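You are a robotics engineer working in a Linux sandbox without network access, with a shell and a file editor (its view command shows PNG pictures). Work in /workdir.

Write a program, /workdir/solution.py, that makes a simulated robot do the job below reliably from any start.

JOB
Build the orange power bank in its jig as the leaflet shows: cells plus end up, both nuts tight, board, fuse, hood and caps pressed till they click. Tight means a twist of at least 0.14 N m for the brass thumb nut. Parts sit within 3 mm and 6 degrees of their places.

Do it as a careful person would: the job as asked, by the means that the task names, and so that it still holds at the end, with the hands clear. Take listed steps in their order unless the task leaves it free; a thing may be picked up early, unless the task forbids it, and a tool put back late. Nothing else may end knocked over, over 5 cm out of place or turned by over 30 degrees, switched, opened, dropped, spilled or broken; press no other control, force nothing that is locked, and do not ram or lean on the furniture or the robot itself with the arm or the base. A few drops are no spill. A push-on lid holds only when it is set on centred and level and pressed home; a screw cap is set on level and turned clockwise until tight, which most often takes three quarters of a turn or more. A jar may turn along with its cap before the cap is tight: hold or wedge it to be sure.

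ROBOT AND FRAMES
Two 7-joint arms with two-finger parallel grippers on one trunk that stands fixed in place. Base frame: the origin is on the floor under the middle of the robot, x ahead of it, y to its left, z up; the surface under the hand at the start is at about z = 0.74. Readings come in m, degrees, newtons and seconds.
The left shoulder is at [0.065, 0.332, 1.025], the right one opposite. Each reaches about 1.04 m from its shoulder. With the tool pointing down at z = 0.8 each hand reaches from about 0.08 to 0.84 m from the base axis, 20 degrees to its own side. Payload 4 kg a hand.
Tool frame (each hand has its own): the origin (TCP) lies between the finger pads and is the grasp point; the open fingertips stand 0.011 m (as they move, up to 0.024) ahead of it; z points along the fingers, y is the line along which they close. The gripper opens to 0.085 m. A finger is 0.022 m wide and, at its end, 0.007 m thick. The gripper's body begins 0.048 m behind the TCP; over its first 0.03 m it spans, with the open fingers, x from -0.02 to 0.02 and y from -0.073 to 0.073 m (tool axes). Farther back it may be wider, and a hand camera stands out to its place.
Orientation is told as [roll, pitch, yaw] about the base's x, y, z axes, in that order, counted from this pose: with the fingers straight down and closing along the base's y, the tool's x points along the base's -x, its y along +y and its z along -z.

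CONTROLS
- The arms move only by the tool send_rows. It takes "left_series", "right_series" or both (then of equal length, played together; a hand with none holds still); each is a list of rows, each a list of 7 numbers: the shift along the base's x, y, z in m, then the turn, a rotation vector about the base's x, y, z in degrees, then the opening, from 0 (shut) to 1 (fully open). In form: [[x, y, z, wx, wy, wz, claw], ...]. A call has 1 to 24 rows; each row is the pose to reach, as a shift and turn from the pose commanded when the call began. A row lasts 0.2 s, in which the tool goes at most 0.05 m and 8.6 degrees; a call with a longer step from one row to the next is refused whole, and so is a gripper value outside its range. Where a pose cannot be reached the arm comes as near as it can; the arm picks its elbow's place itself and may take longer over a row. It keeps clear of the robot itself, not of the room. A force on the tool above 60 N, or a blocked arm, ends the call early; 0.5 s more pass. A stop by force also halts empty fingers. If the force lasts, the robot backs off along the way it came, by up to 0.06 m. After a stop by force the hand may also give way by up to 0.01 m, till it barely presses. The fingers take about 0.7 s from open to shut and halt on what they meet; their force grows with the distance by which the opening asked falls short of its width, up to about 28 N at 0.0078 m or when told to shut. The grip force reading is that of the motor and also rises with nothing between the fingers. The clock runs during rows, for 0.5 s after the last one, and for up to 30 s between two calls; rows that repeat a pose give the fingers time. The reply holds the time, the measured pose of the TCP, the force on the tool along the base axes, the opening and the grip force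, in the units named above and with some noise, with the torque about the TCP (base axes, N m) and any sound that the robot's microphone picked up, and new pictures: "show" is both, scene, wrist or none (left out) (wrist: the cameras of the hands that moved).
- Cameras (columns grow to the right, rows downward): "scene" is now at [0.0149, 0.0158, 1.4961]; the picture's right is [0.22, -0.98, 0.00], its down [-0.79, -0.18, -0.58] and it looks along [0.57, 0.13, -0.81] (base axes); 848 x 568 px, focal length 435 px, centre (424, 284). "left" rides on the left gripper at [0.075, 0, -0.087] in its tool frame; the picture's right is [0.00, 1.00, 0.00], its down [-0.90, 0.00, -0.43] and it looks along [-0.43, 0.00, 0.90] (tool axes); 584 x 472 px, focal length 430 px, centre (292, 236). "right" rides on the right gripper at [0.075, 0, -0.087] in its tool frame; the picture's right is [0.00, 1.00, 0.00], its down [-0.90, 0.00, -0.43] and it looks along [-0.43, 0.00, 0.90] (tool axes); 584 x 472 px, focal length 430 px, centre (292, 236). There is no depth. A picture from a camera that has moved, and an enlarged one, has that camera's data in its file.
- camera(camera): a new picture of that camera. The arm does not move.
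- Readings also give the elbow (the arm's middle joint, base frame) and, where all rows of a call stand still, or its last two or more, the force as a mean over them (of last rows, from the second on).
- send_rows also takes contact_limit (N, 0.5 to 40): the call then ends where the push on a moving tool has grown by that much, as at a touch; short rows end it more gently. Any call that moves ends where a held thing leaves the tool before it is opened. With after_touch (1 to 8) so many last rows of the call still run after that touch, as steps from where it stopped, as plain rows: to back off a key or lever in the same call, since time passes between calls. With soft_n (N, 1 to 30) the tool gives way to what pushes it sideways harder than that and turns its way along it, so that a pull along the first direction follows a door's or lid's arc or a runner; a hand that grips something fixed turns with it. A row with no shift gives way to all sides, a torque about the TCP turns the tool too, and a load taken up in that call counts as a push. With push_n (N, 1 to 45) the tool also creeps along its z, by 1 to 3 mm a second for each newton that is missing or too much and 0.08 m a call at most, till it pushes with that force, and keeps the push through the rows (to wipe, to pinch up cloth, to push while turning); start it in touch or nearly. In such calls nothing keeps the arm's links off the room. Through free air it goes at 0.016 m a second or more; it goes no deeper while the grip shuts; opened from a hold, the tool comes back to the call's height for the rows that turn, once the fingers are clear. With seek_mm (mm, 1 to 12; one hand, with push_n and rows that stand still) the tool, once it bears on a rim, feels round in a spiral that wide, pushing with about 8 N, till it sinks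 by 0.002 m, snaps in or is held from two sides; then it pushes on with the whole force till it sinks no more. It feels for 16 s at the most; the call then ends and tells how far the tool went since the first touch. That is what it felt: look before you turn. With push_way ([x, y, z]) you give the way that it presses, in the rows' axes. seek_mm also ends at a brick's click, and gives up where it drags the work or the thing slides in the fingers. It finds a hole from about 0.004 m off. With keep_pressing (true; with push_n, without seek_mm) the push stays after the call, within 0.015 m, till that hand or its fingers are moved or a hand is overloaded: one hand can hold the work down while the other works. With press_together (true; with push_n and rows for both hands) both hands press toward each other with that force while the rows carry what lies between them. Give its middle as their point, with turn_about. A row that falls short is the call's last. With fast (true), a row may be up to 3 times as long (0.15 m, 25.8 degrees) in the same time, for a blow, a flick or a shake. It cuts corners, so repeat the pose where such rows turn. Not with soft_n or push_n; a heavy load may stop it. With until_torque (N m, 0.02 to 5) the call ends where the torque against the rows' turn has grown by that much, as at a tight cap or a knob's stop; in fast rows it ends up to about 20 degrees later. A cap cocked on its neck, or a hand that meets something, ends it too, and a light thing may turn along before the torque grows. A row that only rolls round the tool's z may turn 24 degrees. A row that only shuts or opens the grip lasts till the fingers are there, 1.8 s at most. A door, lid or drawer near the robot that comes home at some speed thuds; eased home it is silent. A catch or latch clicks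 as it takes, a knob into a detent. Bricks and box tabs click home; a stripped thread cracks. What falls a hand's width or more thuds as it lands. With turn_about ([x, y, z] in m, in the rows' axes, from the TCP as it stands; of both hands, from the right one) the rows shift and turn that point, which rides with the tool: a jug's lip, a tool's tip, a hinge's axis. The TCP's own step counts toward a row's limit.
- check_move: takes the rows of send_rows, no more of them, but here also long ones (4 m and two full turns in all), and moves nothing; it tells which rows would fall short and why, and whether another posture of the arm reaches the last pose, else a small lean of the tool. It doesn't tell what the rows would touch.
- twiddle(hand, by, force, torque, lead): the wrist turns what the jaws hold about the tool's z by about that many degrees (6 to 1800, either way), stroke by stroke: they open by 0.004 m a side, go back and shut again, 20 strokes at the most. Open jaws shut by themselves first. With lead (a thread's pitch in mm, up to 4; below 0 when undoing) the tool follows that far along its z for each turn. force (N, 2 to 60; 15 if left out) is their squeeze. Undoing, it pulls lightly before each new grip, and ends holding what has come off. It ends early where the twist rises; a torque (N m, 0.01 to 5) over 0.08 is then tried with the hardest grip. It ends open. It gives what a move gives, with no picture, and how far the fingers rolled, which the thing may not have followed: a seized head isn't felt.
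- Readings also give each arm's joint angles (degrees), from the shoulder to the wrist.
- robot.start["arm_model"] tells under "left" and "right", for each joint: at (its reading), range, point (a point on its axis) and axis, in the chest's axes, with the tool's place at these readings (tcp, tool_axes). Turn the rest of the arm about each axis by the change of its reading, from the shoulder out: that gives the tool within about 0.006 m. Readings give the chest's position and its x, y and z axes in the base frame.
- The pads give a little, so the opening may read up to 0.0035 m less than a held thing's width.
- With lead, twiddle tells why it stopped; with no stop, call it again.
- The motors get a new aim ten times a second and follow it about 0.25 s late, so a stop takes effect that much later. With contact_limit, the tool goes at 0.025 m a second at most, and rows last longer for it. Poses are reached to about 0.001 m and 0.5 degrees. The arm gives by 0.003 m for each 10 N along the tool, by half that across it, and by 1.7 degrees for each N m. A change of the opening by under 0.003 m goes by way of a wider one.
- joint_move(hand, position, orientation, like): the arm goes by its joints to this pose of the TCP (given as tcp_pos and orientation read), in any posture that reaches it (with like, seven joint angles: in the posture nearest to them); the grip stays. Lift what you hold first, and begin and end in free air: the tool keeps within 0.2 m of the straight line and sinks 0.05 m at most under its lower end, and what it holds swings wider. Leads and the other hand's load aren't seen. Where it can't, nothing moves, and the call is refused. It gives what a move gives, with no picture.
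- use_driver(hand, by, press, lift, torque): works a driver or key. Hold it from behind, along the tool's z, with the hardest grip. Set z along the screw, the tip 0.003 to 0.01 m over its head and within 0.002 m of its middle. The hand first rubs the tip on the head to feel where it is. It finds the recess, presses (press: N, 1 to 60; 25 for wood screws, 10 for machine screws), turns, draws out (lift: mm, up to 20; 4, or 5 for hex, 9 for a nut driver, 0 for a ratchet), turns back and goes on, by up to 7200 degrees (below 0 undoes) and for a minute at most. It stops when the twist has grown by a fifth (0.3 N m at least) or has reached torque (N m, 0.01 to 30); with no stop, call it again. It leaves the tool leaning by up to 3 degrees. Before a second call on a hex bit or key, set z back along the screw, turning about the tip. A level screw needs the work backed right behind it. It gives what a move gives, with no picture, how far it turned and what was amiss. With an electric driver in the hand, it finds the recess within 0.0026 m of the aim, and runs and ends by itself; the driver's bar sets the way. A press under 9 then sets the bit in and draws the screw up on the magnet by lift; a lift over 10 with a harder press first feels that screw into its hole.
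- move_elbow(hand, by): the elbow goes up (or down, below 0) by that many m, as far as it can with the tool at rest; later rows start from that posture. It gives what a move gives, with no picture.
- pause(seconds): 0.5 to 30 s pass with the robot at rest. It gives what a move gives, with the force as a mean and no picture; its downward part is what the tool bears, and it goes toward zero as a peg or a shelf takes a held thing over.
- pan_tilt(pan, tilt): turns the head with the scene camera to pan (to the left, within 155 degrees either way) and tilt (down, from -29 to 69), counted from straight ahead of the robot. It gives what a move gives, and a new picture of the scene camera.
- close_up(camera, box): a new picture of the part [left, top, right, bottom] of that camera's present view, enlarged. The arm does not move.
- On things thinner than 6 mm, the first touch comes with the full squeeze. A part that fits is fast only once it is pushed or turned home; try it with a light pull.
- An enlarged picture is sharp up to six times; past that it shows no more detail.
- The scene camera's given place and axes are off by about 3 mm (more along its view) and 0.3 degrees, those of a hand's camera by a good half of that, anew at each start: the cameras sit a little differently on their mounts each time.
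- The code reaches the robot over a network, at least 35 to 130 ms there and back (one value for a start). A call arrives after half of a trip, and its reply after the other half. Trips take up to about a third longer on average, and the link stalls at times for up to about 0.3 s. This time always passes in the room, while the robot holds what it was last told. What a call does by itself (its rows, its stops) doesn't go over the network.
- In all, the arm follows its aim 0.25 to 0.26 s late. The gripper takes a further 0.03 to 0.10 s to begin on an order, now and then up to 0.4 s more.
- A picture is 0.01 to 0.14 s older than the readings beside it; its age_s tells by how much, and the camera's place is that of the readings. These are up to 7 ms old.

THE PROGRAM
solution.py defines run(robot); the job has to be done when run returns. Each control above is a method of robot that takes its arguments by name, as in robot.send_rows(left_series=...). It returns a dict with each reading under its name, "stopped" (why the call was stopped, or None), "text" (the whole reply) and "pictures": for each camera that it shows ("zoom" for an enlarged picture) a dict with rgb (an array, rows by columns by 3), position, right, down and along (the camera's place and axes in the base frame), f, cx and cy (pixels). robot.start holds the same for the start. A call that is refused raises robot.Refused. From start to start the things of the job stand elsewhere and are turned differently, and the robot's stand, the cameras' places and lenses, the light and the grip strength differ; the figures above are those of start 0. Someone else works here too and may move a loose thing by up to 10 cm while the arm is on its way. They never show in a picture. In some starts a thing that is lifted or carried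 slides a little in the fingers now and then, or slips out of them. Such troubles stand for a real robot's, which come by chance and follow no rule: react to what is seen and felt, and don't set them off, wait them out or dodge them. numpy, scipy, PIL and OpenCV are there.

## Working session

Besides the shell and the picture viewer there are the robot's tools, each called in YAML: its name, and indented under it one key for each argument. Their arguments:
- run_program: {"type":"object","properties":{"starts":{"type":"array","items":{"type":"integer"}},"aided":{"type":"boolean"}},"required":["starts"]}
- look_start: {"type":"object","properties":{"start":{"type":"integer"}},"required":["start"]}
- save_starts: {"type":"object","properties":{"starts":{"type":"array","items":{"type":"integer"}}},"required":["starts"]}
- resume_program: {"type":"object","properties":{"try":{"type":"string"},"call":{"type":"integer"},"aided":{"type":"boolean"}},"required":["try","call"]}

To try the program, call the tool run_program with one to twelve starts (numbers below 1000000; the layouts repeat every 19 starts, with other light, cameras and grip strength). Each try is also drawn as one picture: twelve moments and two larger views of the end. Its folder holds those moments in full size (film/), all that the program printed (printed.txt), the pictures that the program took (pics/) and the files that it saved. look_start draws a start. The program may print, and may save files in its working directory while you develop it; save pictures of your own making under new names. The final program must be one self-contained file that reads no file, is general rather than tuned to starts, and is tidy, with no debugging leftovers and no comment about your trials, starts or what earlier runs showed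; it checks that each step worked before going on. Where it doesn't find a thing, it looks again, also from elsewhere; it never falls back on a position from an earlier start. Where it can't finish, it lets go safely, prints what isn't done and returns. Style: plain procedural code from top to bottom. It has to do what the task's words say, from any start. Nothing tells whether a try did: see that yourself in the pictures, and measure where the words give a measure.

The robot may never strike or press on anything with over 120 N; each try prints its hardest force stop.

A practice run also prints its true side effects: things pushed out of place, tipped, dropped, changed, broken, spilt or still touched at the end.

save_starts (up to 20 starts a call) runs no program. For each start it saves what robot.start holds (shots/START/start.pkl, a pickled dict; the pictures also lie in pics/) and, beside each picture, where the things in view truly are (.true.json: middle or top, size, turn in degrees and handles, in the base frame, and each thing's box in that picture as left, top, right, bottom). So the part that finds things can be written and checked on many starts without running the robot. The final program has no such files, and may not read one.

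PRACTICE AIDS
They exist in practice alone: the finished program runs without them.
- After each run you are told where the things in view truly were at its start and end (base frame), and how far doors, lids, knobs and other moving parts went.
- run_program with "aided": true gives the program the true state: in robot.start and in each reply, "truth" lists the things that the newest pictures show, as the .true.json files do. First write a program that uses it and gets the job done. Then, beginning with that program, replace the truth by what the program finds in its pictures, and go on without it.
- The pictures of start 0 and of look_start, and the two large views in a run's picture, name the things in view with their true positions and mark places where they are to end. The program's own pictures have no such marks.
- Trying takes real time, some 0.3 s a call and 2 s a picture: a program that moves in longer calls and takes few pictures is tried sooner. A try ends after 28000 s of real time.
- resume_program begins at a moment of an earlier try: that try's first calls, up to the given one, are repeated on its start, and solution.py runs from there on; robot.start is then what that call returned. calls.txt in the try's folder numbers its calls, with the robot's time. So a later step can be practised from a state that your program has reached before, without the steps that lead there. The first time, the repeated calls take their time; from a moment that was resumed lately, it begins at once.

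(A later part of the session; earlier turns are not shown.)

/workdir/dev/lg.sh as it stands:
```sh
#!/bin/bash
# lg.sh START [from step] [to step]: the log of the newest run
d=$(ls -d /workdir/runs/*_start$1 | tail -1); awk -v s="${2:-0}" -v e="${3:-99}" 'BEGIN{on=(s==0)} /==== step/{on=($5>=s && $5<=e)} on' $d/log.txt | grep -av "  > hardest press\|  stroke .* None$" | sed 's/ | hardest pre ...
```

run_program:
  starts: [73,74,75,77,78,83,85,87,91,76,79,80]

```text
start 73: the program ran to its end; ended at 1752 s after 1110 calls; force stops 0; side effects: none; picture: runs/044_start73/film.png
truly, at the start (base frame, m): teal cell middle [0.736, 0.44, 0.775], turned -130.0 degrees; teal cell middle [0.736, 0.4, 0.775], turned -93.0 degrees; teal cell middle [0.736, 0.36, 0.775], turned -56.0 degrees; teal cell middle [0.736, 0.32, 0.775], turned -19.0 degrees; teal cell middle [0.694, 0.44, 0.775], turned 18.0 degrees; teal cell middle [0.694, 0.4, 0.775], turned 55.0 degrees; teal cell middle [0.694, 0.36, 0.775], turned 92.0 degrees; teal cell middle [0.694, 0.32, 0.775], turned 129.0 degrees; white cell spacer middle [0.429, 0.117, 0.746], turned -95.0 degrees; red contact plate middle [0.512, 0.375, 0.754], turned 138.0 degrees; brass thumb nut middle [0.694, 0.222, 0.745], turned 25.0 degrees; brass thumb nut middle [0.766, 0.147, 0.745], turned -63.0 degrees; blue control board middle [0.622, 0.373, 0.757], turned -90.0 degrees; yellow fuse middle [0.67, 0.279, 0.743], turned -5.0 degrees; orange hood middle [0.704, 0.037, 0.771], turned 103.0 degrees; blue button cap middle [0.487, 0.048, 0.746], turned -165.0 degrees
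truly, at the end (base frame, m): teal cell middle [0.602, 0.241, 0.78], turned -66.0 degrees; teal cell middle [0.578, 0.241, 0.78], turned -38.0 degrees; teal cell middle [0.602, 0.217, 0.78], turned 90.0 degrees; teal cell middle [0.578, 0.217, 0.78], turned 135.0 degrees; white cell spacer middle [0.59, 0.205, 0.807], turned -90.0 degrees; red contact plate middle [0.59, 0.205, 0.821], turned -90.0 degrees; brass thumb nut middle [0.599, 0.262, 0.82], turned 24.0 degrees; blue control board middle [0.59, 0.205, 0.831], turned -90.0 degrees; yellow fuse middle [0.601, 0.205, 0.833], turned -90.0 degrees; orange hood middle [0.59, 0.205, 0.814], turned -90.0 degrees; blue button cap middle [0.582, 0.205, 0.847], turned -106.0 degrees; black dust cap middle [0.582, 0.229, 0.847], turned -90.0 degrees; black dust cap middle [0.582, 0.181, 0.847], turned -90.0 degrees; black cell case middle [0.59, 0.205, 0.783], turned -90.0 degrees; blue phone body middle [0.59, -0.57, 0.744], turned 0.0 degrees; red press pad middle [0.59, -0.24, 0.744], turned 0.0 degrees
[636s] Trouble: the fingers did not get hold of the plate.
[1752s] The power bank is built.

start 74: the program ran to its end; ended at 1440 s after 934 calls; force stops 0; side effects: none; picture: runs/044_start74/film.png
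truly, at the start (base frame, m): teal cell middle [0.686, 0.39, 0.775], turned -130.0 degrees; teal cell middle [0.686, 0.35, 0.775], turned -93.0 degrees; teal cell middle [0.686, 0.31, 0.775], turned -56.0 degrees; teal cell middle [0.686, 0.27, 0.775], turned -19.0 degrees; teal cell middle [0.644, 0.39, 0.775], turned 18.0 degrees; teal cell middle [0.644, 0.35, 0.775], turned 55.0 degrees; teal cell middle [0.644, 0.31, 0.775], turned 92.0 degrees; teal cell middle [0.644, 0.27, 0.775], turned 129.0 degrees; white cell spacer middle [0.39, 0.083, 0.746], turned -65.0 degrees; red contact plate middle [0.377, 0.338, 0.748], turned -149.0 degrees; brass thumb nut middle [0.634, 0.106, 0.745], turned -150.0 degrees; brass thumb nut middle [0.691, 0.174, 0.745], turned 112.0 degrees; blue control board middle [0.559, 0.392, 0.755], turned -96.0 degrees; yellow fuse middle [0.493, 0.025, 0.743], turned 166.0 degrees; orange hood middle [0.648, -0.083, 0.771], turned -92.0 degrees; blue button cap middle [0.54, 0.04, 0.746], turned -171.0 degrees
truly, at the end (base frame, m): blue control board middle [0.54, 0.155, 0.831], turned -90.0 degrees; orange hood middle [0.54, 0.155, 0.814], turned -90.0 degrees; blue button cap middle [0.532, 0.155, 0.847], turned -139.0 degrees; black dust cap middle [0.532, 0.131, 0.847], turned 90.0 degrees; black dust cap middle [0.532, 0.179, 0.847], turned -90.0 degrees; red press pad middle [0.54, -0.29, 0.744], turned 0.0 degrees; black cell case middle [0.54, 0.155, 0.783], turned -90.0 degrees; blue phone body middle [0.54, -0.62, 0.744], turned 0.0 degrees; red press pad middle [0.54, -0.203, 0.744], turned 0.0 degrees
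[1440s] The power bank is built.

start 75: the program ran to its end; ended at 1621 s after 1060 calls; force stops 1, the hardest at 60 N; side effects: none; picture: runs/044_start75/film.png
truly, at the start (base frame, m): teal cell middle [0.686, 0.39, 0.775], turned -130.0 degrees; teal cell middle [0.686, 0.35, 0.775], turned -93.0 degrees; teal cell middle [0.686, 0.31, 0.775], turned -56.0 degrees; teal cell middle [0.686, 0.27, 0.775], turned -19.0 degrees; teal cell middle [0.644, 0.39, 0.775], turned 18.0 degrees; teal cell middle [0.644, 0.35, 0.775], turned 55.0 degrees; teal cell middle [0.644, 0.31, 0.775], turned 92.0 degrees; teal cell middle [0.644, 0.27, 0.775], turned 129.0 degrees; white cell spacer middle [0.441, 0.033, 0.746], turned -71.0 degrees; red contact plate middle [0.33, 0.289, 0.748], turned 113.0 degrees; brass thumb nut middle [0.664, 0.106, 0.745], turned -106.0 degrees; brass thumb nut middle [0.628, 0.215, 0.745], turned 116.0 degrees; blue control board middle [0.57, 0.365, 0.757], turned -86.0 degrees; yellow fuse middle [0.333, -0.026, 0.743], turned 124.0 degrees; orange hood middle [0.673, -0.051, 0.771], turned 140.0 degrees; blue button cap middle [0.545, -0.128, 0.746], turned 79.0 degrees
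truly, at the end (base frame, m): white cell spacer middle [0.54, 0.155, 0.807], turned -90.0 degrees; red contact plate middle [0.54, 0.155, 0.821], turned -90.0 degrees; brass thumb nut middle [0.549, 0.212, 0.82], turned -115.0 degrees; brass thumb nut middle [0.549, 0.098, 0.82], turned 97.0 degrees; blue control board middle [0.54, 0.155, 0.831], turned -90.0 degrees; orange hood middle [0.54, 0.155, 0.814], turned -90.0 degrees; blue button cap middle [0.532, 0.155, 0.847], turned 91.0 degrees; black dust cap middle [0.532, 0.179, 0.847], turned 90.0 degrees; black dust cap middle [0.532, 0.131, 0.847], turned -90.0 degrees; red press pad middle [0.54, -0.29, 0.744], turned 0.0 degrees; black cell case middle [0.54, 0.155, 0.783], turned -90.0 degrees; blue phone body middle [0.54, -0.62, 0.744], turned 0.0 degrees; red press pad middle [0.54, -0.203, 0.744], turned 0.0 degrees
[684s] Trouble: the plate slipped out of the left hand.
[985s] Trouble: the nut slipped out of the left hand.
[1621s] The power bank is built.

start 77: the program ran to its end; ended at 1555 s after 1008 calls; force stops 0; side effects: none; picture: runs/044_start77/film.png
truly, at the start (base frame, m): teal cell middle [0.736, 0.44, 0.775], turned -130.0 degrees; teal cell middle [0.736, 0.4, 0.775], turned -93.0 degrees; teal cell middle [0.736, 0.36, 0.775], turned -56.0 degrees; teal cell middle [0.736, 0.32, 0.775], turned -19.0 degrees; teal cell middle [0.474, 0.344, 0.772], turned -76.0 degrees; teal cell middle [0.694, 0.4, 0.775], turned 55.0 degrees; teal cell middle [0.694, 0.36, 0.775], turned 92.0 degrees; teal cell middle [0.694, 0.32, 0.775], turned 129.0 degrees; white cell spacer middle [0.509, 0.02, 0.746], turned -91.0 degrees; red contact plate middle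 [0.47, 0.175, 0.748], turned -35.0 degrees; brass thumb nut middle [0.705, 0.088, 0.745], turned -146.0 degrees; brass thumb nut middle [0.738, 0.251, 0.745], turned -131.0 degrees; blue control board middle [0.622, 0.371, 0.757], turned -95.0 degrees; yellow fuse middle [0.569, -0.028, 0.743], turned -104.0 degrees; orange hood middle [0.691, -0.026, 0.771], turned -102.0 degrees; blue button cap middle [0.663, 0.1, 0.746], turned -171.0 degrees
truly, at the end (base frame, m): blue control board middle [0.591, 0.204, 0.831], turned -90.0 degrees; orange hood middle [0.59, 0.205, 0.814], turned -90.0 degrees; blue button cap middle [0.582, 0.205, 0.847], turned -61.0 degrees; black dust cap middle [0.582, 0.181, 0.847], turned -90.0 degrees; black dust cap middle [0.582, 0.229, 0.847], turned 90.0 degrees; black cell case middle [0.59, 0.205, 0.783], turned -90.0 degrees; blue phone body middle [0.59, -0.57, 0.744], turned 0.0 degrees; red press pad middle [0.59, -0.24, 0.744], turned 0.0 degrees
[1465s] Trouble: the fingers did not get hold of the blue cap.
[1554s] The power bank is built.

start 78: the program ran to its end; ended at 1641 s after 1071 calls; force stops 0; side effects: none; picture: runs/044_start78/film.png
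truly, at the start (base frame, m): teal cell middle [0.736, 0.44, 0.775], turned -130.0 degrees; teal cell middle [0.736, 0.4, 0.775], turned -93.0 degrees; teal cell middle [0.736, 0.36, 0.775], turned -56.0 degrees; teal cell middle [0.736, 0.32, 0.775], turned -19.0 degrees; teal cell middle [0.694, 0.44, 0.775], turned 18.0 degrees; teal cell middle [0.694, 0.4, 0.775], turned 55.0 degrees; teal cell middle [0.694, 0.36, 0.775], turned 92.0 degrees; teal cell middle [0.694, 0.32, 0.775], turned 129.0 degrees; white cell spacer middle [0.516, -0.027, 0.746], turned -86.0 degrees; red contact plate middle [0.46, 0.144, 0.748], turned 66.0 degrees; brass thumb nut middle [0.728, 0.211, 0.745], turned -127.0 degrees; brass thumb nut middle [0.653, 0.266, 0.745], turned -68.0 degrees; blue control board middle [0.493, 0.317, 0.748], turned -97.0 degrees; yellow fuse middle [0.507, -0.137, 0.743], turned 49.0 degrees; orange hood middle [0.725, 0.05, 0.771], turned 94.0 degrees; blue button cap middle [0.689, 0.161, 0.746], turned 140.0 degrees
truly, at the end (base frame, m): teal cell middle [0.578, 0.169, 0.78], turned -102.0 degrees; teal cell middle [0.602, 0.169, 0.78], turned 109.0 degrees; white cell spacer middle [0.59, 0.205, 0.807], turned -90.0 degrees; red contact plate middle [0.59, 0.204, 0.821], turned -90.0 degrees; blue control board middle [0.59, 0.204, 0.831], turned -90.0 degrees; yellow fuse middle [0.601, 0.204, 0.833], turned -90.0 degrees; orange hood middle [0.59, 0.205, 0.814], turned -90.0 degrees; blue button cap middle [0.582, 0.205, 0.847], turned 77.0 degrees; black dust cap middle [0.582, 0.229, 0.847], turned -90.0 degrees; black dust cap middle [0.582, 0.181, 0.847], turned 90.0 degrees; black cell case middle [0.59, 0.205, 0.783], turned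 -90.0 degrees; blue phone body middle [0.59, -0.57, 0.744], turned 0.0 degrees; red press pad middle [0.59, -0.24, 0.744], turned 0.0 degrees
[624s] Trouble: the fingers did not get hold of the spacer.
[1641s] The power bank is built.

start 83: the program ran to its end; ended at 1945 s after 1231 calls; force stops 0; side effects: none; picture: runs/044_start83/film.png
truly, at the start (base frame, m): teal cell middle [0.736, 0.49, 0.775], turned -130.0 degrees; teal cell middle [0.736, 0.45, 0.775], turned -93.0 degrees; teal cell middle [0.736, 0.41, 0.775], turned -56.0 degrees; teal cell middle [0.736, 0.37, 0.775], turned -19.0 degrees; teal cell middle [0.595, 0.532, 0.772], turned 61.0 degrees; teal cell middle [0.694, 0.45, 0.775], turned 55.0 degrees; teal cell middle [0.694, 0.41, 0.775], turned 92.0 degrees; teal cell middle [0.694, 0.37, 0.775], turned 129.0 degrees; white cell spacer middle [0.433, 0.165, 0.746], turned -62.0 degrees; red contact plate middle [0.408, 0.374, 0.748], turned -7.0 degrees; brass thumb nut middle [0.686, 0.288, 0.745], turned 65.0 degrees; brass thumb nut middle [0.666, 0.162, 0.745], turned 140.0 degrees; blue control board middle [0.629, 0.426, 0.757], turned -87.0 degrees; orange hood middle [0.743, 0.151, 0.771], turned -78.0 degrees; blue button cap middle [0.609, -0.072, 0.754], turned 18.0 degrees; black dust cap middle [0.465, 0.138, 0.753], turned -85.0 degrees
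truly, at the end (base frame, m): white cell spacer middle [0.591, 0.254, 0.807], turned -89.0 degrees; red contact plate middle [0.591, 0.254, 0.821], turned -90.0 degrees; brass thumb nut middle [0.599, 0.312, 0.82], turned 54.0 degrees; brass thumb nut middle [0.599, 0.198, 0.82], turned 154.0 degrees; blue control board middle [0.591, 0.254, 0.831], turned -90.0 degrees; yellow fuse middle [0.602, 0.254, 0.833], turned 90.0 degrees; orange hood middle [0.59, 0.255, 0.814], turned -90.0 degrees; blue button cap middle [0.582, 0.255, 0.847], turned -2.0 degrees; black dust cap middle [0.583, 0.279, 0.847], turned -90.0 degrees; black dust cap middle [0.582, 0.231, 0.847], turned -90.0 degrees; blue phone body middle [0.59, -0.52, 0.744], turned 0.0 degrees; black cell case middle [0.59, 0.255, 0.783], turned -90.0 degrees; white touch screen middle [0.59, -0.607, 0.75], turned 0.0 degrees
[1296s] Trouble: the nut does not get tight.
[1508s] Trouble: the fingers did not get hold of the fuse.
[1945s] The power bank is built.

start 85: the program ran to its end; ended at 1776 s after 1118 calls; force stops 0; side effects: none; picture: runs/044_start85/film.png
truly, at the start (base frame, m): teal cell middle [0.686, 0.49, 0.775], turned -130.0 degrees; teal cell middle [0.686, 0.45, 0.775], turned -93.0 degrees; teal cell middle [0.686, 0.41, 0.775], turned -56.0 degrees; teal cell middle [0.686, 0.37, 0.775], turned -19.0 degrees; teal cell middle [0.644, 0.49, 0.775], turned 18.0 degrees; teal cell middle [0.644, 0.45, 0.775], turned 55.0 degrees; teal cell middle [0.644, 0.41, 0.775], turned 92.0 degrees; teal cell middle [0.644, 0.37, 0.775], turned 129.0 degrees; white cell spacer middle [0.43, 0.075, 0.746], turned -79.0 degrees; red contact plate middle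 [0.4, 0.268, 0.748], turned 15.0 degrees; brass thumb nut middle [0.68, 0.048, 0.745], turned -109.0 degrees; brass thumb nut middle [0.66, -0.037, 0.745], turned 23.0 degrees; blue control board middle [0.548, 0.489, 0.754], turned -87.0 degrees; yellow fuse middle [0.627, 0.24, 0.743], turned -112.0 degrees; orange hood middle [0.675, 0.152, 0.771], turned -2.0 degrees; blue button cap middle [0.523, -0.028, 0.746], turned -167.0 degrees
truly, at the end (base frame, m): blue control board middle [0.541, 0.255, 0.831], turned -90.0 degrees; orange hood middle [0.54, 0.255, 0.814], turned -90.0 degrees; blue button cap middle [0.532, 0.255, 0.847], turned 152.0 degrees; black dust cap middle [0.532, 0.231, 0.847], turned -90.0 degrees; black dust cap middle [0.532, 0.279, 0.847], turned -90.0 degrees; black cell case middle [0.54, 0.255, 0.783], turned -90.0 degrees; blue phone body middle [0.54, -0.52, 0.744], turned 0.0 degrees; white touch screen middle [0.54, -0.607, 0.75], turned 0.0 degrees; red press pad middle [0.54, -0.19, 0.744], turned 0.0 degrees
[1690s] Trouble: the fingers did not get hold of the blue cap.
[1776s] The power bank is built.

start 87: the program ran to its end; ended at 1795 s after 1135 calls; force stops 0; side effects: none; picture: runs/044_start87/film.png
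truly, at the start (base frame, m): teal cell middle [0.686, 0.39, 0.775], turned -130.0 degrees; teal cell middle [0.686, 0.35, 0.775], turned -93.0 degrees; teal cell middle [0.686, 0.31, 0.775], turned -56.0 degrees; teal cell middle [0.686, 0.27, 0.775], turned -19.0 degrees; teal cell middle [0.644, 0.39, 0.775], turned 18.0 degrees; teal cell middle [0.644, 0.35, 0.775], turned 55.0 degrees; teal cell middle [0.644, 0.31, 0.775], turned 92.0 degrees; teal cell middle [0.644, 0.27, 0.775], turned 129.0 degrees; white cell spacer middle [0.5, -0.035, 0.746], turned -88.0 degrees; red contact plate middle [0.464, 0.383, 0.754], turned -18.0 degrees; brass thumb nut middle [0.696, 0.075, 0.745], turned 167.0 degrees; brass thumb nut middle [0.603, 0.103, 0.745], turned -110.0 degrees; blue control board middle [0.585, 0.339, 0.757], turned -84.0 degrees; yellow fuse middle [0.462, -0.063, 0.743], turned -109.0 degrees; orange hood middle [0.702, -0.09, 0.771], turned -103.0 degrees; blue button cap middle [0.653, 0.026, 0.746], turned 27.0 degrees
truly, at the end (base frame, m): white cell spacer middle [0.539, 0.156, 0.807], turned -90.0 degrees; red contact plate middle [0.54, 0.155, 0.821], turned -90.0 degrees; brass thumb nut middle [0.549, 0.098, 0.82], turned 119.0 degrees; blue control board middle [0.54, 0.155, 0.831], turned -90.0 degrees; yellow fuse middle [0.551, 0.155, 0.833], turned -90.0 degrees; orange hood middle [0.54, 0.155, 0.814], turned -90.0 degrees; blue button cap middle [0.532, 0.155, 0.847], turned -3.0 degrees; black dust cap middle [0.532, 0.179, 0.847], turned 90.0 degrees; black dust cap middle [0.532, 0.131, 0.847], turned 90.0 degrees; red press pad middle [0.54, -0.29, 0.744], turned 0.0 degrees; black cell case middle [0.54, 0.155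, 0.783], turned -90.0 degrees; red press pad middle [0.485, -0.2, 0.744], turned -19.0 degrees; blue phone body middle [0.54, -0.62, 0.744], turned 0.0 degrees
[1267s] Trouble: the fingers did not get hold of the fuse.
[1795s] The power bank is built.

start 91: the program ran to its end; ended at 2106 s after 1301 calls; force stops 0; side effects: none; picture: runs/044_start91/film.png
truly, at the start (base frame, m): teal cell middle [0.686, 0.39, 0.775], turned -130.0 degrees; teal cell middle [0.686, 0.35, 0.775], turned -93.0 degrees; teal cell middle [0.686, 0.31, 0.775], turned -56.0 degrees; teal cell middle [0.686, 0.27, 0.775], turned -19.0 degrees; teal cell middle [0.644, 0.39, 0.775], turned 18.0 degrees; teal cell middle [0.644, 0.35, 0.775], turned 55.0 degrees; teal cell middle [0.644, 0.31, 0.775], turned 92.0 degrees; teal cell middle [0.644, 0.27, 0.775], turned 129.0 degrees; white cell spacer middle [0.426, 0.065, 0.746], turned -99.0 degrees; red contact plate middle [0.309, 0.194, 0.748], turned -91.0 degrees; brass thumb nut middle [0.661, 0.107, 0.745], turned -155.0 degrees; brass thumb nut middle [0.727, 0.055, 0.745], turned -6.0 degrees; blue control board middle [0.573, 0.378, 0.756], turned -74.0 degrees; yellow fuse middle [0.631, 0.176, 0.743], turned -143.0 degrees; orange hood middle [0.669, -0.087, 0.771], turned 85.0 degrees; blue button cap middle [0.515, 0.022, 0.746], turned 125.0 degrees
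truly, at the end (base frame, m): blue control board middle [0.54, 0.155, 0.831], turned -90.0 degrees; orange hood middle [0.54, 0.155, 0.814], turned -90.0 degrees; blue button cap middle [0.532, 0.155, 0.847], turned 165.0 degrees; black dust cap middle [0.532, 0.179, 0.847], turned 90.0 degrees; black dust cap middle [0.532, 0.131, 0.847], turned -90.0 degrees; red press pad middle [0.54, -0.29, 0.744], turned 0.0 degrees; black cell case middle [0.54, 0.155, 0.783], turned -90.0 degrees; blue phone body middle [0.54, -0.62, 0.744], turned 0.0 degrees; red press pad middle [0.54, -0.203, 0.744], turned 0.0 degrees
[599s] Trouble: the fingers did not get hold of the black cap.
[699s] Trouble: the fingers did not get hold of the black cap.
[906s] Trouble: the fingers did not get hold of the plate.
[1916s] Trouble: the blue cap slipped out of the left hand.
[2106s] The power bank is built.

start 76: the program ran to its end; ended at 1531 s after 940 calls; force stops 0; side effects: none; picture: runs/044_start76/film.png
truly, at the start (base frame, m): teal cell middle [0.686, 0.39, 0.775], turned -130.0 degrees; teal cell middle [0.686, 0.35, 0.775], turned -93.0 degrees; teal cell middle [0.686, 0.31, 0.775], turned -56.0 degrees; teal cell middle [0.686, 0.27, 0.775], turned -19.0 degrees; teal cell middle [0.63, 0.439, 0.772], turned 158.0 degrees; teal cell middle [0.644, 0.35, 0.775], turned 55.0 degrees; teal cell middle [0.644, 0.31, 0.775], turned 92.0 degrees; teal cell middle [0.644, 0.27, 0.775], turned 129.0 degrees; white cell spacer middle [0.451, -0.019, 0.746], turned -84.0 degrees; red contact plate middle [0.399, 0.218, 0.748], turned -175.0 degrees; brass thumb nut middle [0.738, 0.125, 0.745], turned 82.0 degrees; brass thumb nut middle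 [0.642, -0.118, 0.745], turned -170.0 degrees; blue control board middle [0.564, 0.338, 0.757], turned -79.0 degrees; yellow fuse middle [0.477, -0.097, 0.743], turned -20.0 degrees; orange hood middle [0.682, -0.002, 0.771], turned -86.0 degrees; blue button cap middle [0.654, 0.14, 0.746], turned -62.0 degrees
truly, at the end (base frame, m): brass thumb nut middle [0.549, 0.212, 0.82], turned -139.0 degrees; blue control board middle [0.54, 0.154, 0.831], turned -90.0 degrees; yellow fuse middle [0.551, 0.154, 0.833], turned -90.0 degrees; orange hood middle [0.54, 0.155, 0.814], turned -90.0 degrees; blue button cap middle [0.532, 0.155, 0.847], turned -5.0 degrees; black dust cap middle [0.532, 0.179, 0.847], turned -90.0 degrees; black dust cap middle [0.532, 0.131, 0.847], turned -90.0 degrees; red press pad middle [0.54, -0.29, 0.744], turned 0.0 degrees; black cell case middle [0.54, 0.155, 0.783], turned -90.0 degrees; blue phone body middle [0.54, -0.62, 0.744], turned 0.0 degrees; red press pad middle [0.54, -0.203, 0.744], turned 0.0 degrees
[1531s] The power bank is built.

start 79: the program ran to its end; ended at 1519 s after 957 calls; force stops 0; side effects: none; picture: runs/044_start79/film.png
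truly, at the start (base frame, m): teal cell middle [0.686, 0.39, 0.775], turned -130.0 degrees; teal cell middle [0.686, 0.35, 0.775], turned -93.0 degrees; teal cell middle [0.686, 0.31, 0.775], turned -56.0 degrees; teal cell middle [0.686, 0.27, 0.775], turned -19.0 degrees; teal cell middle [0.644, 0.39, 0.775], turned 18.0 degrees; teal cell middle [0.644, 0.35, 0.775], turned 55.0 degrees; teal cell middle [0.644, 0.31, 0.775], turned 92.0 degrees; teal cell middle [0.644, 0.27, 0.775], turned 129.0 degrees; white cell spacer middle [0.427, -0.062, 0.746], turned -92.0 degrees; red contact plate middle [0.358, 0.198, 0.748], turned 41.0 degrees; brass thumb nut middle [0.654, 0.166, 0.745], turned 124.0 degrees; brass thumb nut middle [0.502, -0.06, 0.745], turned 178.0 degrees; blue control board middle [0.578, 0.344, 0.757], turned -95.0 degrees; yellow fuse middle [0.667, -0.103, 0.743], turned 174.0 degrees; orange hood middle [0.671, -0.027, 0.771], turned 165.0 degrees; blue button cap middle [0.623, 0.071, 0.746], turned 136.0 degrees
truly, at the end (base frame, m): blue control board middle [0.54, 0.154, 0.831], turned -90.0 degrees; orange hood middle [0.54, 0.155, 0.814], turned -90.0 degrees; blue button cap middle [0.532, 0.155, 0.847], turned 163.0 degrees; black dust cap middle [0.532, 0.179, 0.847], turned 90.0 degrees; black dust cap middle [0.532, 0.131, 0.847], turned -90.0 degrees; red press pad middle [0.54, -0.29, 0.744], turned 0.0 degrees; black cell case middle [0.54, 0.155, 0.783], turned -90.0 degrees; blue phone body middle [0.54, -0.62, 0.744], turned 0.0 degrees; red press pad middle [0.54, -0.203, 0.744], turned 0.0 degrees
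[1412s] Trouble: the fingers did not get hold of the blue cap.
[1519s] The power bank is built.

start 80: the program ran to its end; ended at 1661 s after 1068 calls; force stops 0; side effects: none; picture: runs/044_start80/film.png
truly, at the start (base frame, m): teal cell middle [0.686, 0.39, 0.775], turned -130.0 degrees; teal cell middle [0.686, 0.35, 0.775], turned -93.0 degrees; teal cell middle [0.686, 0.31, 0.775], turned -56.0 degrees; teal cell middle [0.686, 0.27, 0.775], turned -19.0 degrees; teal cell middle [0.644, 0.39, 0.775], turned 18.0 degrees; teal cell middle [0.644, 0.35, 0.775], turned 55.0 degrees; teal cell middle [0.644, 0.31, 0.775], turned 92.0 degrees; teal cell middle [0.644, 0.27, 0.775], turned 129.0 degrees; white cell spacer middle [0.463, -0.026, 0.746], turned -57.0 degrees; red contact plate middle [0.387, 0.164, 0.748], turned 120.0 degrees; brass thumb nut middle [0.663, 0.108, 0.745], turned 15.0 degrees; brass thumb nut middle [0.556, -0.016, 0.745], turned -80.0 degrees; blue control board middle [0.564, 0.344, 0.757], turned -91.0 degrees; yellow fuse middle [0.481, -0.135, 0.743], turned -167.0 degrees; orange hood middle [0.683, -0.039, 0.771], turned 77.0 degrees; blue button cap middle [0.613, 0.199, 0.746], turned 40.0 degrees
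truly, at the end (base frame, m): white cell spacer middle [0.54, 0.155, 0.807], turned -90.0 degrees; brass thumb nut middle [0.549, 0.212, 0.82], turned -39.0 degrees; blue control board middle [0.541, 0.154, 0.831], turned -89.0 degrees; yellow fuse middle [0.552, 0.155, 0.833], turned -90.0 degrees; orange hood middle [0.54, 0.155, 0.814], turned -90.0 degrees; blue button cap middle [0.532, 0.155, 0.847], turned -44.0 degrees; black dust cap middle [0.532, 0.131, 0.847], turned -90.0 degrees; black dust cap middle [0.532, 0.179, 0.847], turned 91.0 degrees; red press pad middle [0.54, -0.29, 0.744], turned 0.0 degrees; black cell case middle [0.54, 0.155, 0.783], turned -90.0 degrees; blue phone body middle [0.54, -0.62, 0.744], turned 0.0 degrees; red press pad middle [0.54, -0.203, 0.744], turned 0.0 degrees
[1355s] Trouble: the left arm finds no way.
[1661s] The power bank is built.
```

```bash
cd /workdir; grep -a -B14 -A8 "60 N\|force above\|overload\|by force\|force on the tool" runs/044_start75/log.txt | cut -c1-220 | head -70; grep -a "  > " runs/044*/log.txt | grep -av "heard: snap$\|heard: thud$" | cut -c1-230
```

```text
589 #394 pick left spacer cost 0.9 lean 0 open 59
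597 #399   hover v37 spacer 0.93 [121.5 -99.5   5.5] yaw 19.3 tilt 0.0
607 #409   got [-0.6 -0.1  0.2] 48.5
613 #414   held v38 spacer 0.81 [ 0.2 -0.  -0.4][ 0.2  0.1 -0. ] [ -0.5  -0.2 107. ] yaw -0.1 tilt 0.3
620 #420   push 4 [ 0.3 -0.6  0.3] [-0.1, 0.5, 0.3] False
626 #425   seated v39 spacer 0.95 [-0.1 -0.7  0.5] [-0.2 -3.5 -0.2] [ 0.7 -0.1 68. ] yaw -0.2 tilt 3.5
626 #425 ==== step 9 plate cpu 98
645 #433   inspect v40 plate 0.73 [-133.7 -210.6    6.9] yaw -157.1 tilt 3.8
645 #433 plan plate direct 2.6 None
645 #433 pick left plate cost 2.6 lean 10 open 24
658 #438   hover v41 plate 0.87 [-134.1 -209.9    7.8] yaw -157.0 tilt 0.0
665 #445   got [ 0.1 -0.6 -0.2] 14.3
679 #451   held v42 plate 0.58 [ 1.  -0.2  0.4][ 0.5 -6.5 -1. ] [ -3.2  -1.  109.7] yaw 1.2 tilt 6.4
682 #454   push 4 [-1.  -0.5  8.7] [2.9, 0.4, 0.3] False
684 #455   > stopped in row 4 (left hand): the force on the tool passed its limit at 60 N (the readings are from after the stop); the commanded pose is now the measured one
684 #455 !! Trouble: the plate slipped out of the left hand.
684 #455 ==== step 9 plate cpu 100
701 #464 stock v43 hood [207 132  31] 0.83; board [-210   30   17] 0.62; black cap [104  88   6] 0.67; black cap [ 20 186   6] 0.66; nut [ 49 125   6] 0.50; blue cap [283   5   5] 0.48; fuse [ 182 -206    2] 0.38; nut [-
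717 #470   inspect v44 plate 0.68 [ 0.7 -0.2 80.7] yaw -0.4 tilt 2.1
717 #470 plan plate direct 0.3 None
717 #470 pick left plate cost 0.3 lean 0 open 24
722 #474   hover v45 plate 0.84 [ 0.7  0.4 80.7] yaw -0.5 tilt 0.0
731 #482   got [0.1 0.5 0.5] 14.0
runs/044_start75/log.txt:684 #455   > stopped in row 4 (left hand): the force on the tool passed its limit at 60 N (the readings are from after the stop); the commanded pose is now the measured one
runs/044_start75/log.txt:985 #654   > stopped in row 9 (left hand): the held thing left the tool; the commanded pose is now the measured one
runs/044_start83/log.txt:1295 #809   > fingers rolled: 30.0 | strokes: 1
runs/044_start91/log.txt:1916 #1202   > heard: thud, thud | stopped (left hand): the held thing left the tool; the commanded pose is now the measured one
```

```bash
cd /workdir; awk '/==== step/{on=($5>=10 && $5<=12)} on' runs/044_start83/log.txt | cut -c1-210; W=200 dev/lg.sh 80 15 15 | head -14
```

```text
811 #514 ==== step 10 nut cpu 111
826 #522   inspect v46 nut 0.58 [-32.5  95.6   4.8] yaw 91.7 tilt 1.5
826 #522 plan nut direct 0.1 None
826 #522 pick left nut cost 0.1 lean 0 open 30
835 #526   hover v47 nut 0.72 [-32.4  95.6   5. ] yaw 91.6 tilt 0.0
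844 #534   got [-0.2  0.4 -1. ] 19.9
850 #539   held v48 nut 0.49 [0.5 0.1 0.2][ 0.   1.7 -0. ] [-56.4   9.1 106.7] yaw 104.8 tilt 1.8
856 #545   push 4 [ 0.3  0.1 -0.3] [-2.6, -1.2, 0.8] False
870 #556   stroke 0 0.15 48 [0.12, -0.04, -0.05] [1.6, 1.2, 0.5] 44.0 19.5 None
902 #574   stroke 6 0.15 48 [0.01, -0.05, -0.01] [-0.7, -1.4, -0.1] 43.9 19.9 None
937 #592   stroke 12 0.15 48 [0.02, 0.02, 0.01] [0.9, 0.5, -0.5] 43.1 19.8 None
968 #610   stroke 18 0.15 48 [0.07, -0.04, 0.02] [0.9, -1.6, 0.3] 44.3 19.7 None
999 #628   stroke 24 0.15 48 [-0.07, 0.03, -0.01] [-1.8, -3.5, 0.1] 43.6 19.9 None
1004 #631   stroke 25 0.15 60 [-0.03, 0.07, -0.11] [-0.5, -0.8, 0.1] 44.0 19.7 stopped in row 5 (left hand): the torque grew by the amount asked; the commanded pose is now the measured one
1008 #634   stroke 26 0.22499999999999998 116 [-0.09, 0.03, -0.15] [-0.3, 0.0, -0.5] 43.6 19.7 stopped in row 3 (left hand): the torque grew by the amount asked; the commanded pose is now the measured one
1012 #637   stroke 27 0.15 128 [0.04, 0.02, -0.18] [-1.7, 0.5, 1.0] 44.0 20.1 stopped in row 3 (left hand): the torque grew by the amount asked; the commanded pose is now the measured one
1020 #643   seated v49 nut 0.66 [-0.1  0.5 -0.4] [ 1.6 -0.4  0.2] [-57.5   8.9  79.2] yaw 0.2 tilt 1.6
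1020 #643 ==== step 11 nut cpu 120
1033 #652   inspect v50 nut 0.35 [93.1 76.   5.4] yaw 89.3 tilt 0.5
1050 #664 stock v51 hood [104 153  30] 0.76; board [-172   38   16] 0.61; black cap [ 143 -166    6] 0.50; blue cap [326  18  15] 0.49; fuse [18 55  2] 0.45; black cap [ 225 -160    6] 1.00; nut [93 76  5] 0.15
1065 #674   inspect v52 nut 0.33 [93.3 76.1  5.2] yaw 88.7 tilt 0.5
1083 #686 stock v53 hood [104 153  30] 0.76; board [-172   38   16] 0.61; black cap [ 143 -166    6] 0.50; blue cap [326  18  15] 0.49; fuse [18 55  2] 0.45; black cap [ 225 -160    6] 1.00 missing {'nut': 1}
1136 #728 stock v54 hood [104 153  30] 0.76; board [-172   38   16] 0.61; black cap [ 143 -166    6] 0.50; blue cap [326  18  15] 0.49; fuse [18 55  2] 0.45; black cap [ 225 -160    6] 1.00; nut [92 77  5] 0.14
1157 #737   inspect v55 nut 0.60 [93.3 76.   4.8] yaw 91.7 tilt 2.0
1157 #737 plan nut direct 0.3 None
1157 #737 pick left nut cost 0.3 lean 0 open 30
1169 #742   hover v56 nut 0.65 [93.4 76.   5. ] yaw 90.8 tilt 0.0
1176 #746   got [-0.5 -0.2  0.1] 19.7
1186 #752   held v57 nut 0.43 [-0.8  0.1  0.2][ 0.  -0.6  0. ] [ 58.8   7.4 108.6] yaw 134.9 tilt 0.7
1192 #757   push 4 [ 0.5  0.  -0.5] [0.2, -0.4, -0.1] False
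1218 #771   stroke 0 0.15 48 [0.0, -0.01, 0.0] [-1.1, -0.5, 0.2] 43.6 19.5 None
1251 #789   stroke 6 0.15 48 [-0.01, -0.08, 0.03] [0.0, -0.7, -0.2] 43.7 20.2 None
1276 #801   stroke 10 0.15 48 [-0.02, -0.04, 0.08] [0.8, -0.4, 0.1] 43.9 19.7 stopped in row 5 (left hand): the torque grew by the amount asked; the commanded pose is now the measured one
1282 #804   stroke 11 0.22499999999999998 48 [-0.12, -0.04, -0.01] [-0.2, 0.4, -1.9] 43.7 19.6 None
1288 #807   stroke 12 0.15 48 [0.06, 0.04, -0.04] [-1.8, -1.2, 0.6] 44.4 19.8 None
1295 #809   > fingers rolled: 30.0 | strokes: 1
1296 #811 !! Trouble: the nut does not get tight.
1296 #811 ==== step 11 nut cpu 149
1341 #839   stroke 18 0.15 48 [-0.07, -0.01, 0.0] [0.4, 0.9, -0.2] 44.3 20.0 None
1372 #857   stroke 24 0.15 48 [-0.02, -0.07, -0.04] [-0.1, -0.6, -0.5] 43.5 20.0 None
1377 #860   stroke 25 0.15 84 [-0.04, -0.02, -0.16] [1.2, -1.0, -0.4] 43.2 19.3 stopped in row 5 (left hand): the torque grew by the amount asked; the commanded pose is now the measured one
1381 #863   stroke 26 0.22499999999999998 127 [-0.06, 0.08, -0.21] [0.1, 1.4, -0.6] 43.8 20.0 stopped in row 3 (left hand): the torque grew by the amount asked; the commanded pose is now the measured one
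1385 #866   stroke 27 0.15 128 [-0.03, 0.02, -0.19] [1.3, 1.3, 0.0] 43.8 20.0 stopped in row 3 (left hand): the torque grew by the amount asked; the commanded pose is now the measured one
1392 #872   seated v58 nut 0.56 [-0.4  0.3 -0.1] [-0.2 -0.2  0.4] [56.7  8.6 79.5] yaw 0.4 tilt 0.2
1392 #872 ==== step 12 nut cpu 150
1410 #887   stroke 28 0.15 130 [-0.06, 0.02, -0.18] [-1.5, -0.2, 0.3] 44.3 19.3 stopped in row 3 (left hand): the torque grew by the amount asked; the commanded pose is now the measured one
1414 #890   stroke 29 0.22499999999999998 127 [-0.07, 0.03, -0.2] [0.4, 0.1, 0.3] 43.7 19.6 stopped in row 3 (left hand): the torque grew by the amount asked; the commanded pose is now the measured one
1417 #893   stroke 30 0.15 128 [0.03, 0.08, -0.22] [-2.0, 0.9, 0.6] 43.5 19.9 stopped in row 3 (left hand): the torque grew by the amount asked; the commanded pose is now the measured one
1424 #899   seated v59 nut 0.67 [-0.2  0.5 -0.4] [1.5 0.  0.2] [-57.5   8.8  79.2] yaw 0.2 tilt 1.5
1313 #855 ==== step 15 hood cpu 131
1326 #863   inspect v60 hood 0.91 [194.2 142.1  30.7] yaw 166.7 tilt 0.1
1326 #863 plan hood direct 6.1 None
1326 #863 pick left hood cost 6.1 lean 40 open 68
1337 #868   hover v61 hood 0.81 [194.2 142.1  31.5] yaw 166.7 tilt 0.0
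1346 #874   got [-0.7  0.3  0.4] 58.0
1351 #877   swing refused left 1 [9.0, 45.5, -3.2, 64.4, -39.1, 75.4, -76.1] [ 39.3  49.2   0.   57.   30.3 100.2  48.9] [600.5  26.5 976. ] [540.1 136.2 974.8]
1351 #877   swing refused left 3 [9.0, 45.5, -3.2, 64.4, -39.1, 75.4, -76.1] [ 39.3  49.2   0.   57.   30.3 100.2  48.9] [600.5  26.5 976. ] [540.1 136.2 974.8]
1351 #877   swing refused left 2 [9.0, 45.5, -3.2, 64.4, -39.1, 75.4, -76.1] [ 39.3  49.2   0.   57.   30.3 100.2  48.9] [600.5  26.5 976. ] [540.1 136.2 974.8]
1355 #879   swing refused left 7 [7.4, 41.4, -1.1, 72.3, -33.6, 88.0, -53.8] [ 39.3  49.2   0.   57.   30.3 100.2  48.9] [502.6  91.2 976.5] [540.1 136.2 974.8]
1355 #879 !! Trouble: the left arm finds no way.
1355 #879 ==== step 15 hood cpu 136
1381 #893   inspect v62 hood 0.84 [ 139.6 -152.4   30.5] yaw 137.0 tilt 0.6
1381 #893 plan hood direct 1.0 None
```

```bash
cd /workdir; W=170 dev/lg.sh 91 8 8
```

```text
541 #348 ==== step 8 spacer cpu 91
555 #356   inspect v34 spacer 0.57 [  90.4 -113.8    6.1] yaw -8.6 tilt 0.0
571 #369   inspect v35 black cap 0.48 [ 127.  -109.3   13.1] yaw 176.6 tilt 89.3
571 #369 pick right black cap cost 1.7 lean 0 open 29
590 #375   hover v36 black cap 0.45 [ 127.  -109.2   12.9] yaw 176.6 tilt 90.0
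598 #381   short [1.3 0.1 7.6] 28.8
599 #382 !! Trouble: the fingers did not get hold of the black cap.
599 #382 ==== step 8 spacer cpu 103
620 #394 stock v37 hood [242 128  31] 0.79; plate [ -39 -232    9] 0.71; board [-223   32   17] 0.67; spacer [  90 -114    6] 0.53; black cap [98 88  6] 0.74; nut [ 48 12
634 #404   inspect v38 spacer 0.65 [  83.8 -114.3    5.3] yaw -5.5 tilt 0.2
661 #419   inspect v39 black cap 0.44 [ 119.3 -107.3   10.9] yaw 163.2 tilt 41.9
661 #419 pick right black cap cost 5.4 lean 0 open 30
685 #425   hover v40 black cap 0.49 [ 119.3 -107.2   10.8] yaw 163.3 tilt 42.4
699 #438   short [2.7 1.6 7.3] 29.9
699 #439 !! Trouble: the fingers did not get hold of the black cap.
699 #439 ==== step 8 spacer cpu 118
722 #451 stock v41 hood [242 128  31] 0.79; plate [ -39 -232    9] 0.71; board [-223   32   17] 0.67; spacer [  84 -114    6] 0.53; black cap [98 88  6] 0.74; nut [ 48 12
737 #461   inspect v42 spacer 0.06 [  87.3 -112.7    0.4] yaw -179.3 tilt 10.5
772 #479   allround v43 spacer 0.54 [ 68.  -95.7   5.9] yaw -22.5 tilt 0.1
799 #494   inspect v44 black cap 0.46 [104.6 -97.7  10.3] yaw -23.5 tilt 38.7
799 #494 pick right black cap cost 5.3 lean 0 open 24
817 #500   hover v45 black cap 0.40 [104.7 -97.7  10.3] yaw -24.3 tilt 38.6
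822 #505   got [-0.2 -0.3  0.7] 11.2
847 #521   inspect v46 spacer 0.61 [ 68.4 -95.5   5.7] yaw -22.1 tilt 0.1
847 #521 plan spacer direct 0.7 None
847 #521 pick left spacer cost 0.7 lean 0 open 59
855 #526   hover v47 spacer 0.93 [ 68.4 -95.3   5.8] yaw -22.1 tilt 0.0
862 #531   got [-0.1 -0.5 -0.1] 49.1
867 #535   held v48 spacer 0.79 [0.3 0.  0.1][-0.2  0.2 -0.3] [ -0.3  -0.  109.9] yaw 0.3 tilt 0.2
875 #541   push 4 [-0.8 -0.   0.1] [-0.6, 0.0, 0.9] False
879 #546   seated v49 spacer 0.96 [-0.6  0.2  0.3] [ 0.  -4.6 -0.1] [-0.2 -0.6 67.8] yaw -0.1 tilt 4.6
```

```bash
cd /workdir; ls; wc -l src/*; cat build.py
```

```text
build.py
dev
pics
runs
shots
solution.py
src
start0
      0 src/__pycache__
     89 src/a_geom.py
     75 src/b_shapes.py
     51 src/c2_grip.py
     59 src/c3_map.py
    108 src/c_fit.py
    278 src/d_find.py
    240 src/e_move.py
    217 src/f_plan.py
    156 src/g_survey.py
    210 src/h_handle.py
    207 src/i_job.py
    169 src/z_dev.py
   1859 total
import sys,glob,re
final='final' in sys.argv
out=[]
for f in sorted(glob.glob('/workdir/src/[a-y]*.py')):
    ls=open(f).read().rstrip('\n').split('\n')
    ls=[l for l in ls if not re.match(r'from [a-z]\d?_\w+ import \*',l)]
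    if final: ls=[l[4:] if l.startswith('#fin') else l for l in ls if not l.endswith('#dev')]
    out.append('\n'.join(ls))
s='\n\n\n'.join(out)+'\n'
if not final:
    s+=open('/workdir/src/z_dev.py').read()
    for a in sys.argv[1:]:
        if '=' in a: s+=a+'\n'
open('/workdir/solution.py','w').write(s); compile(s,'s','exec'); print(len(s.split('\n')),'lines')wc: src/__pycache__: Is a directory
```

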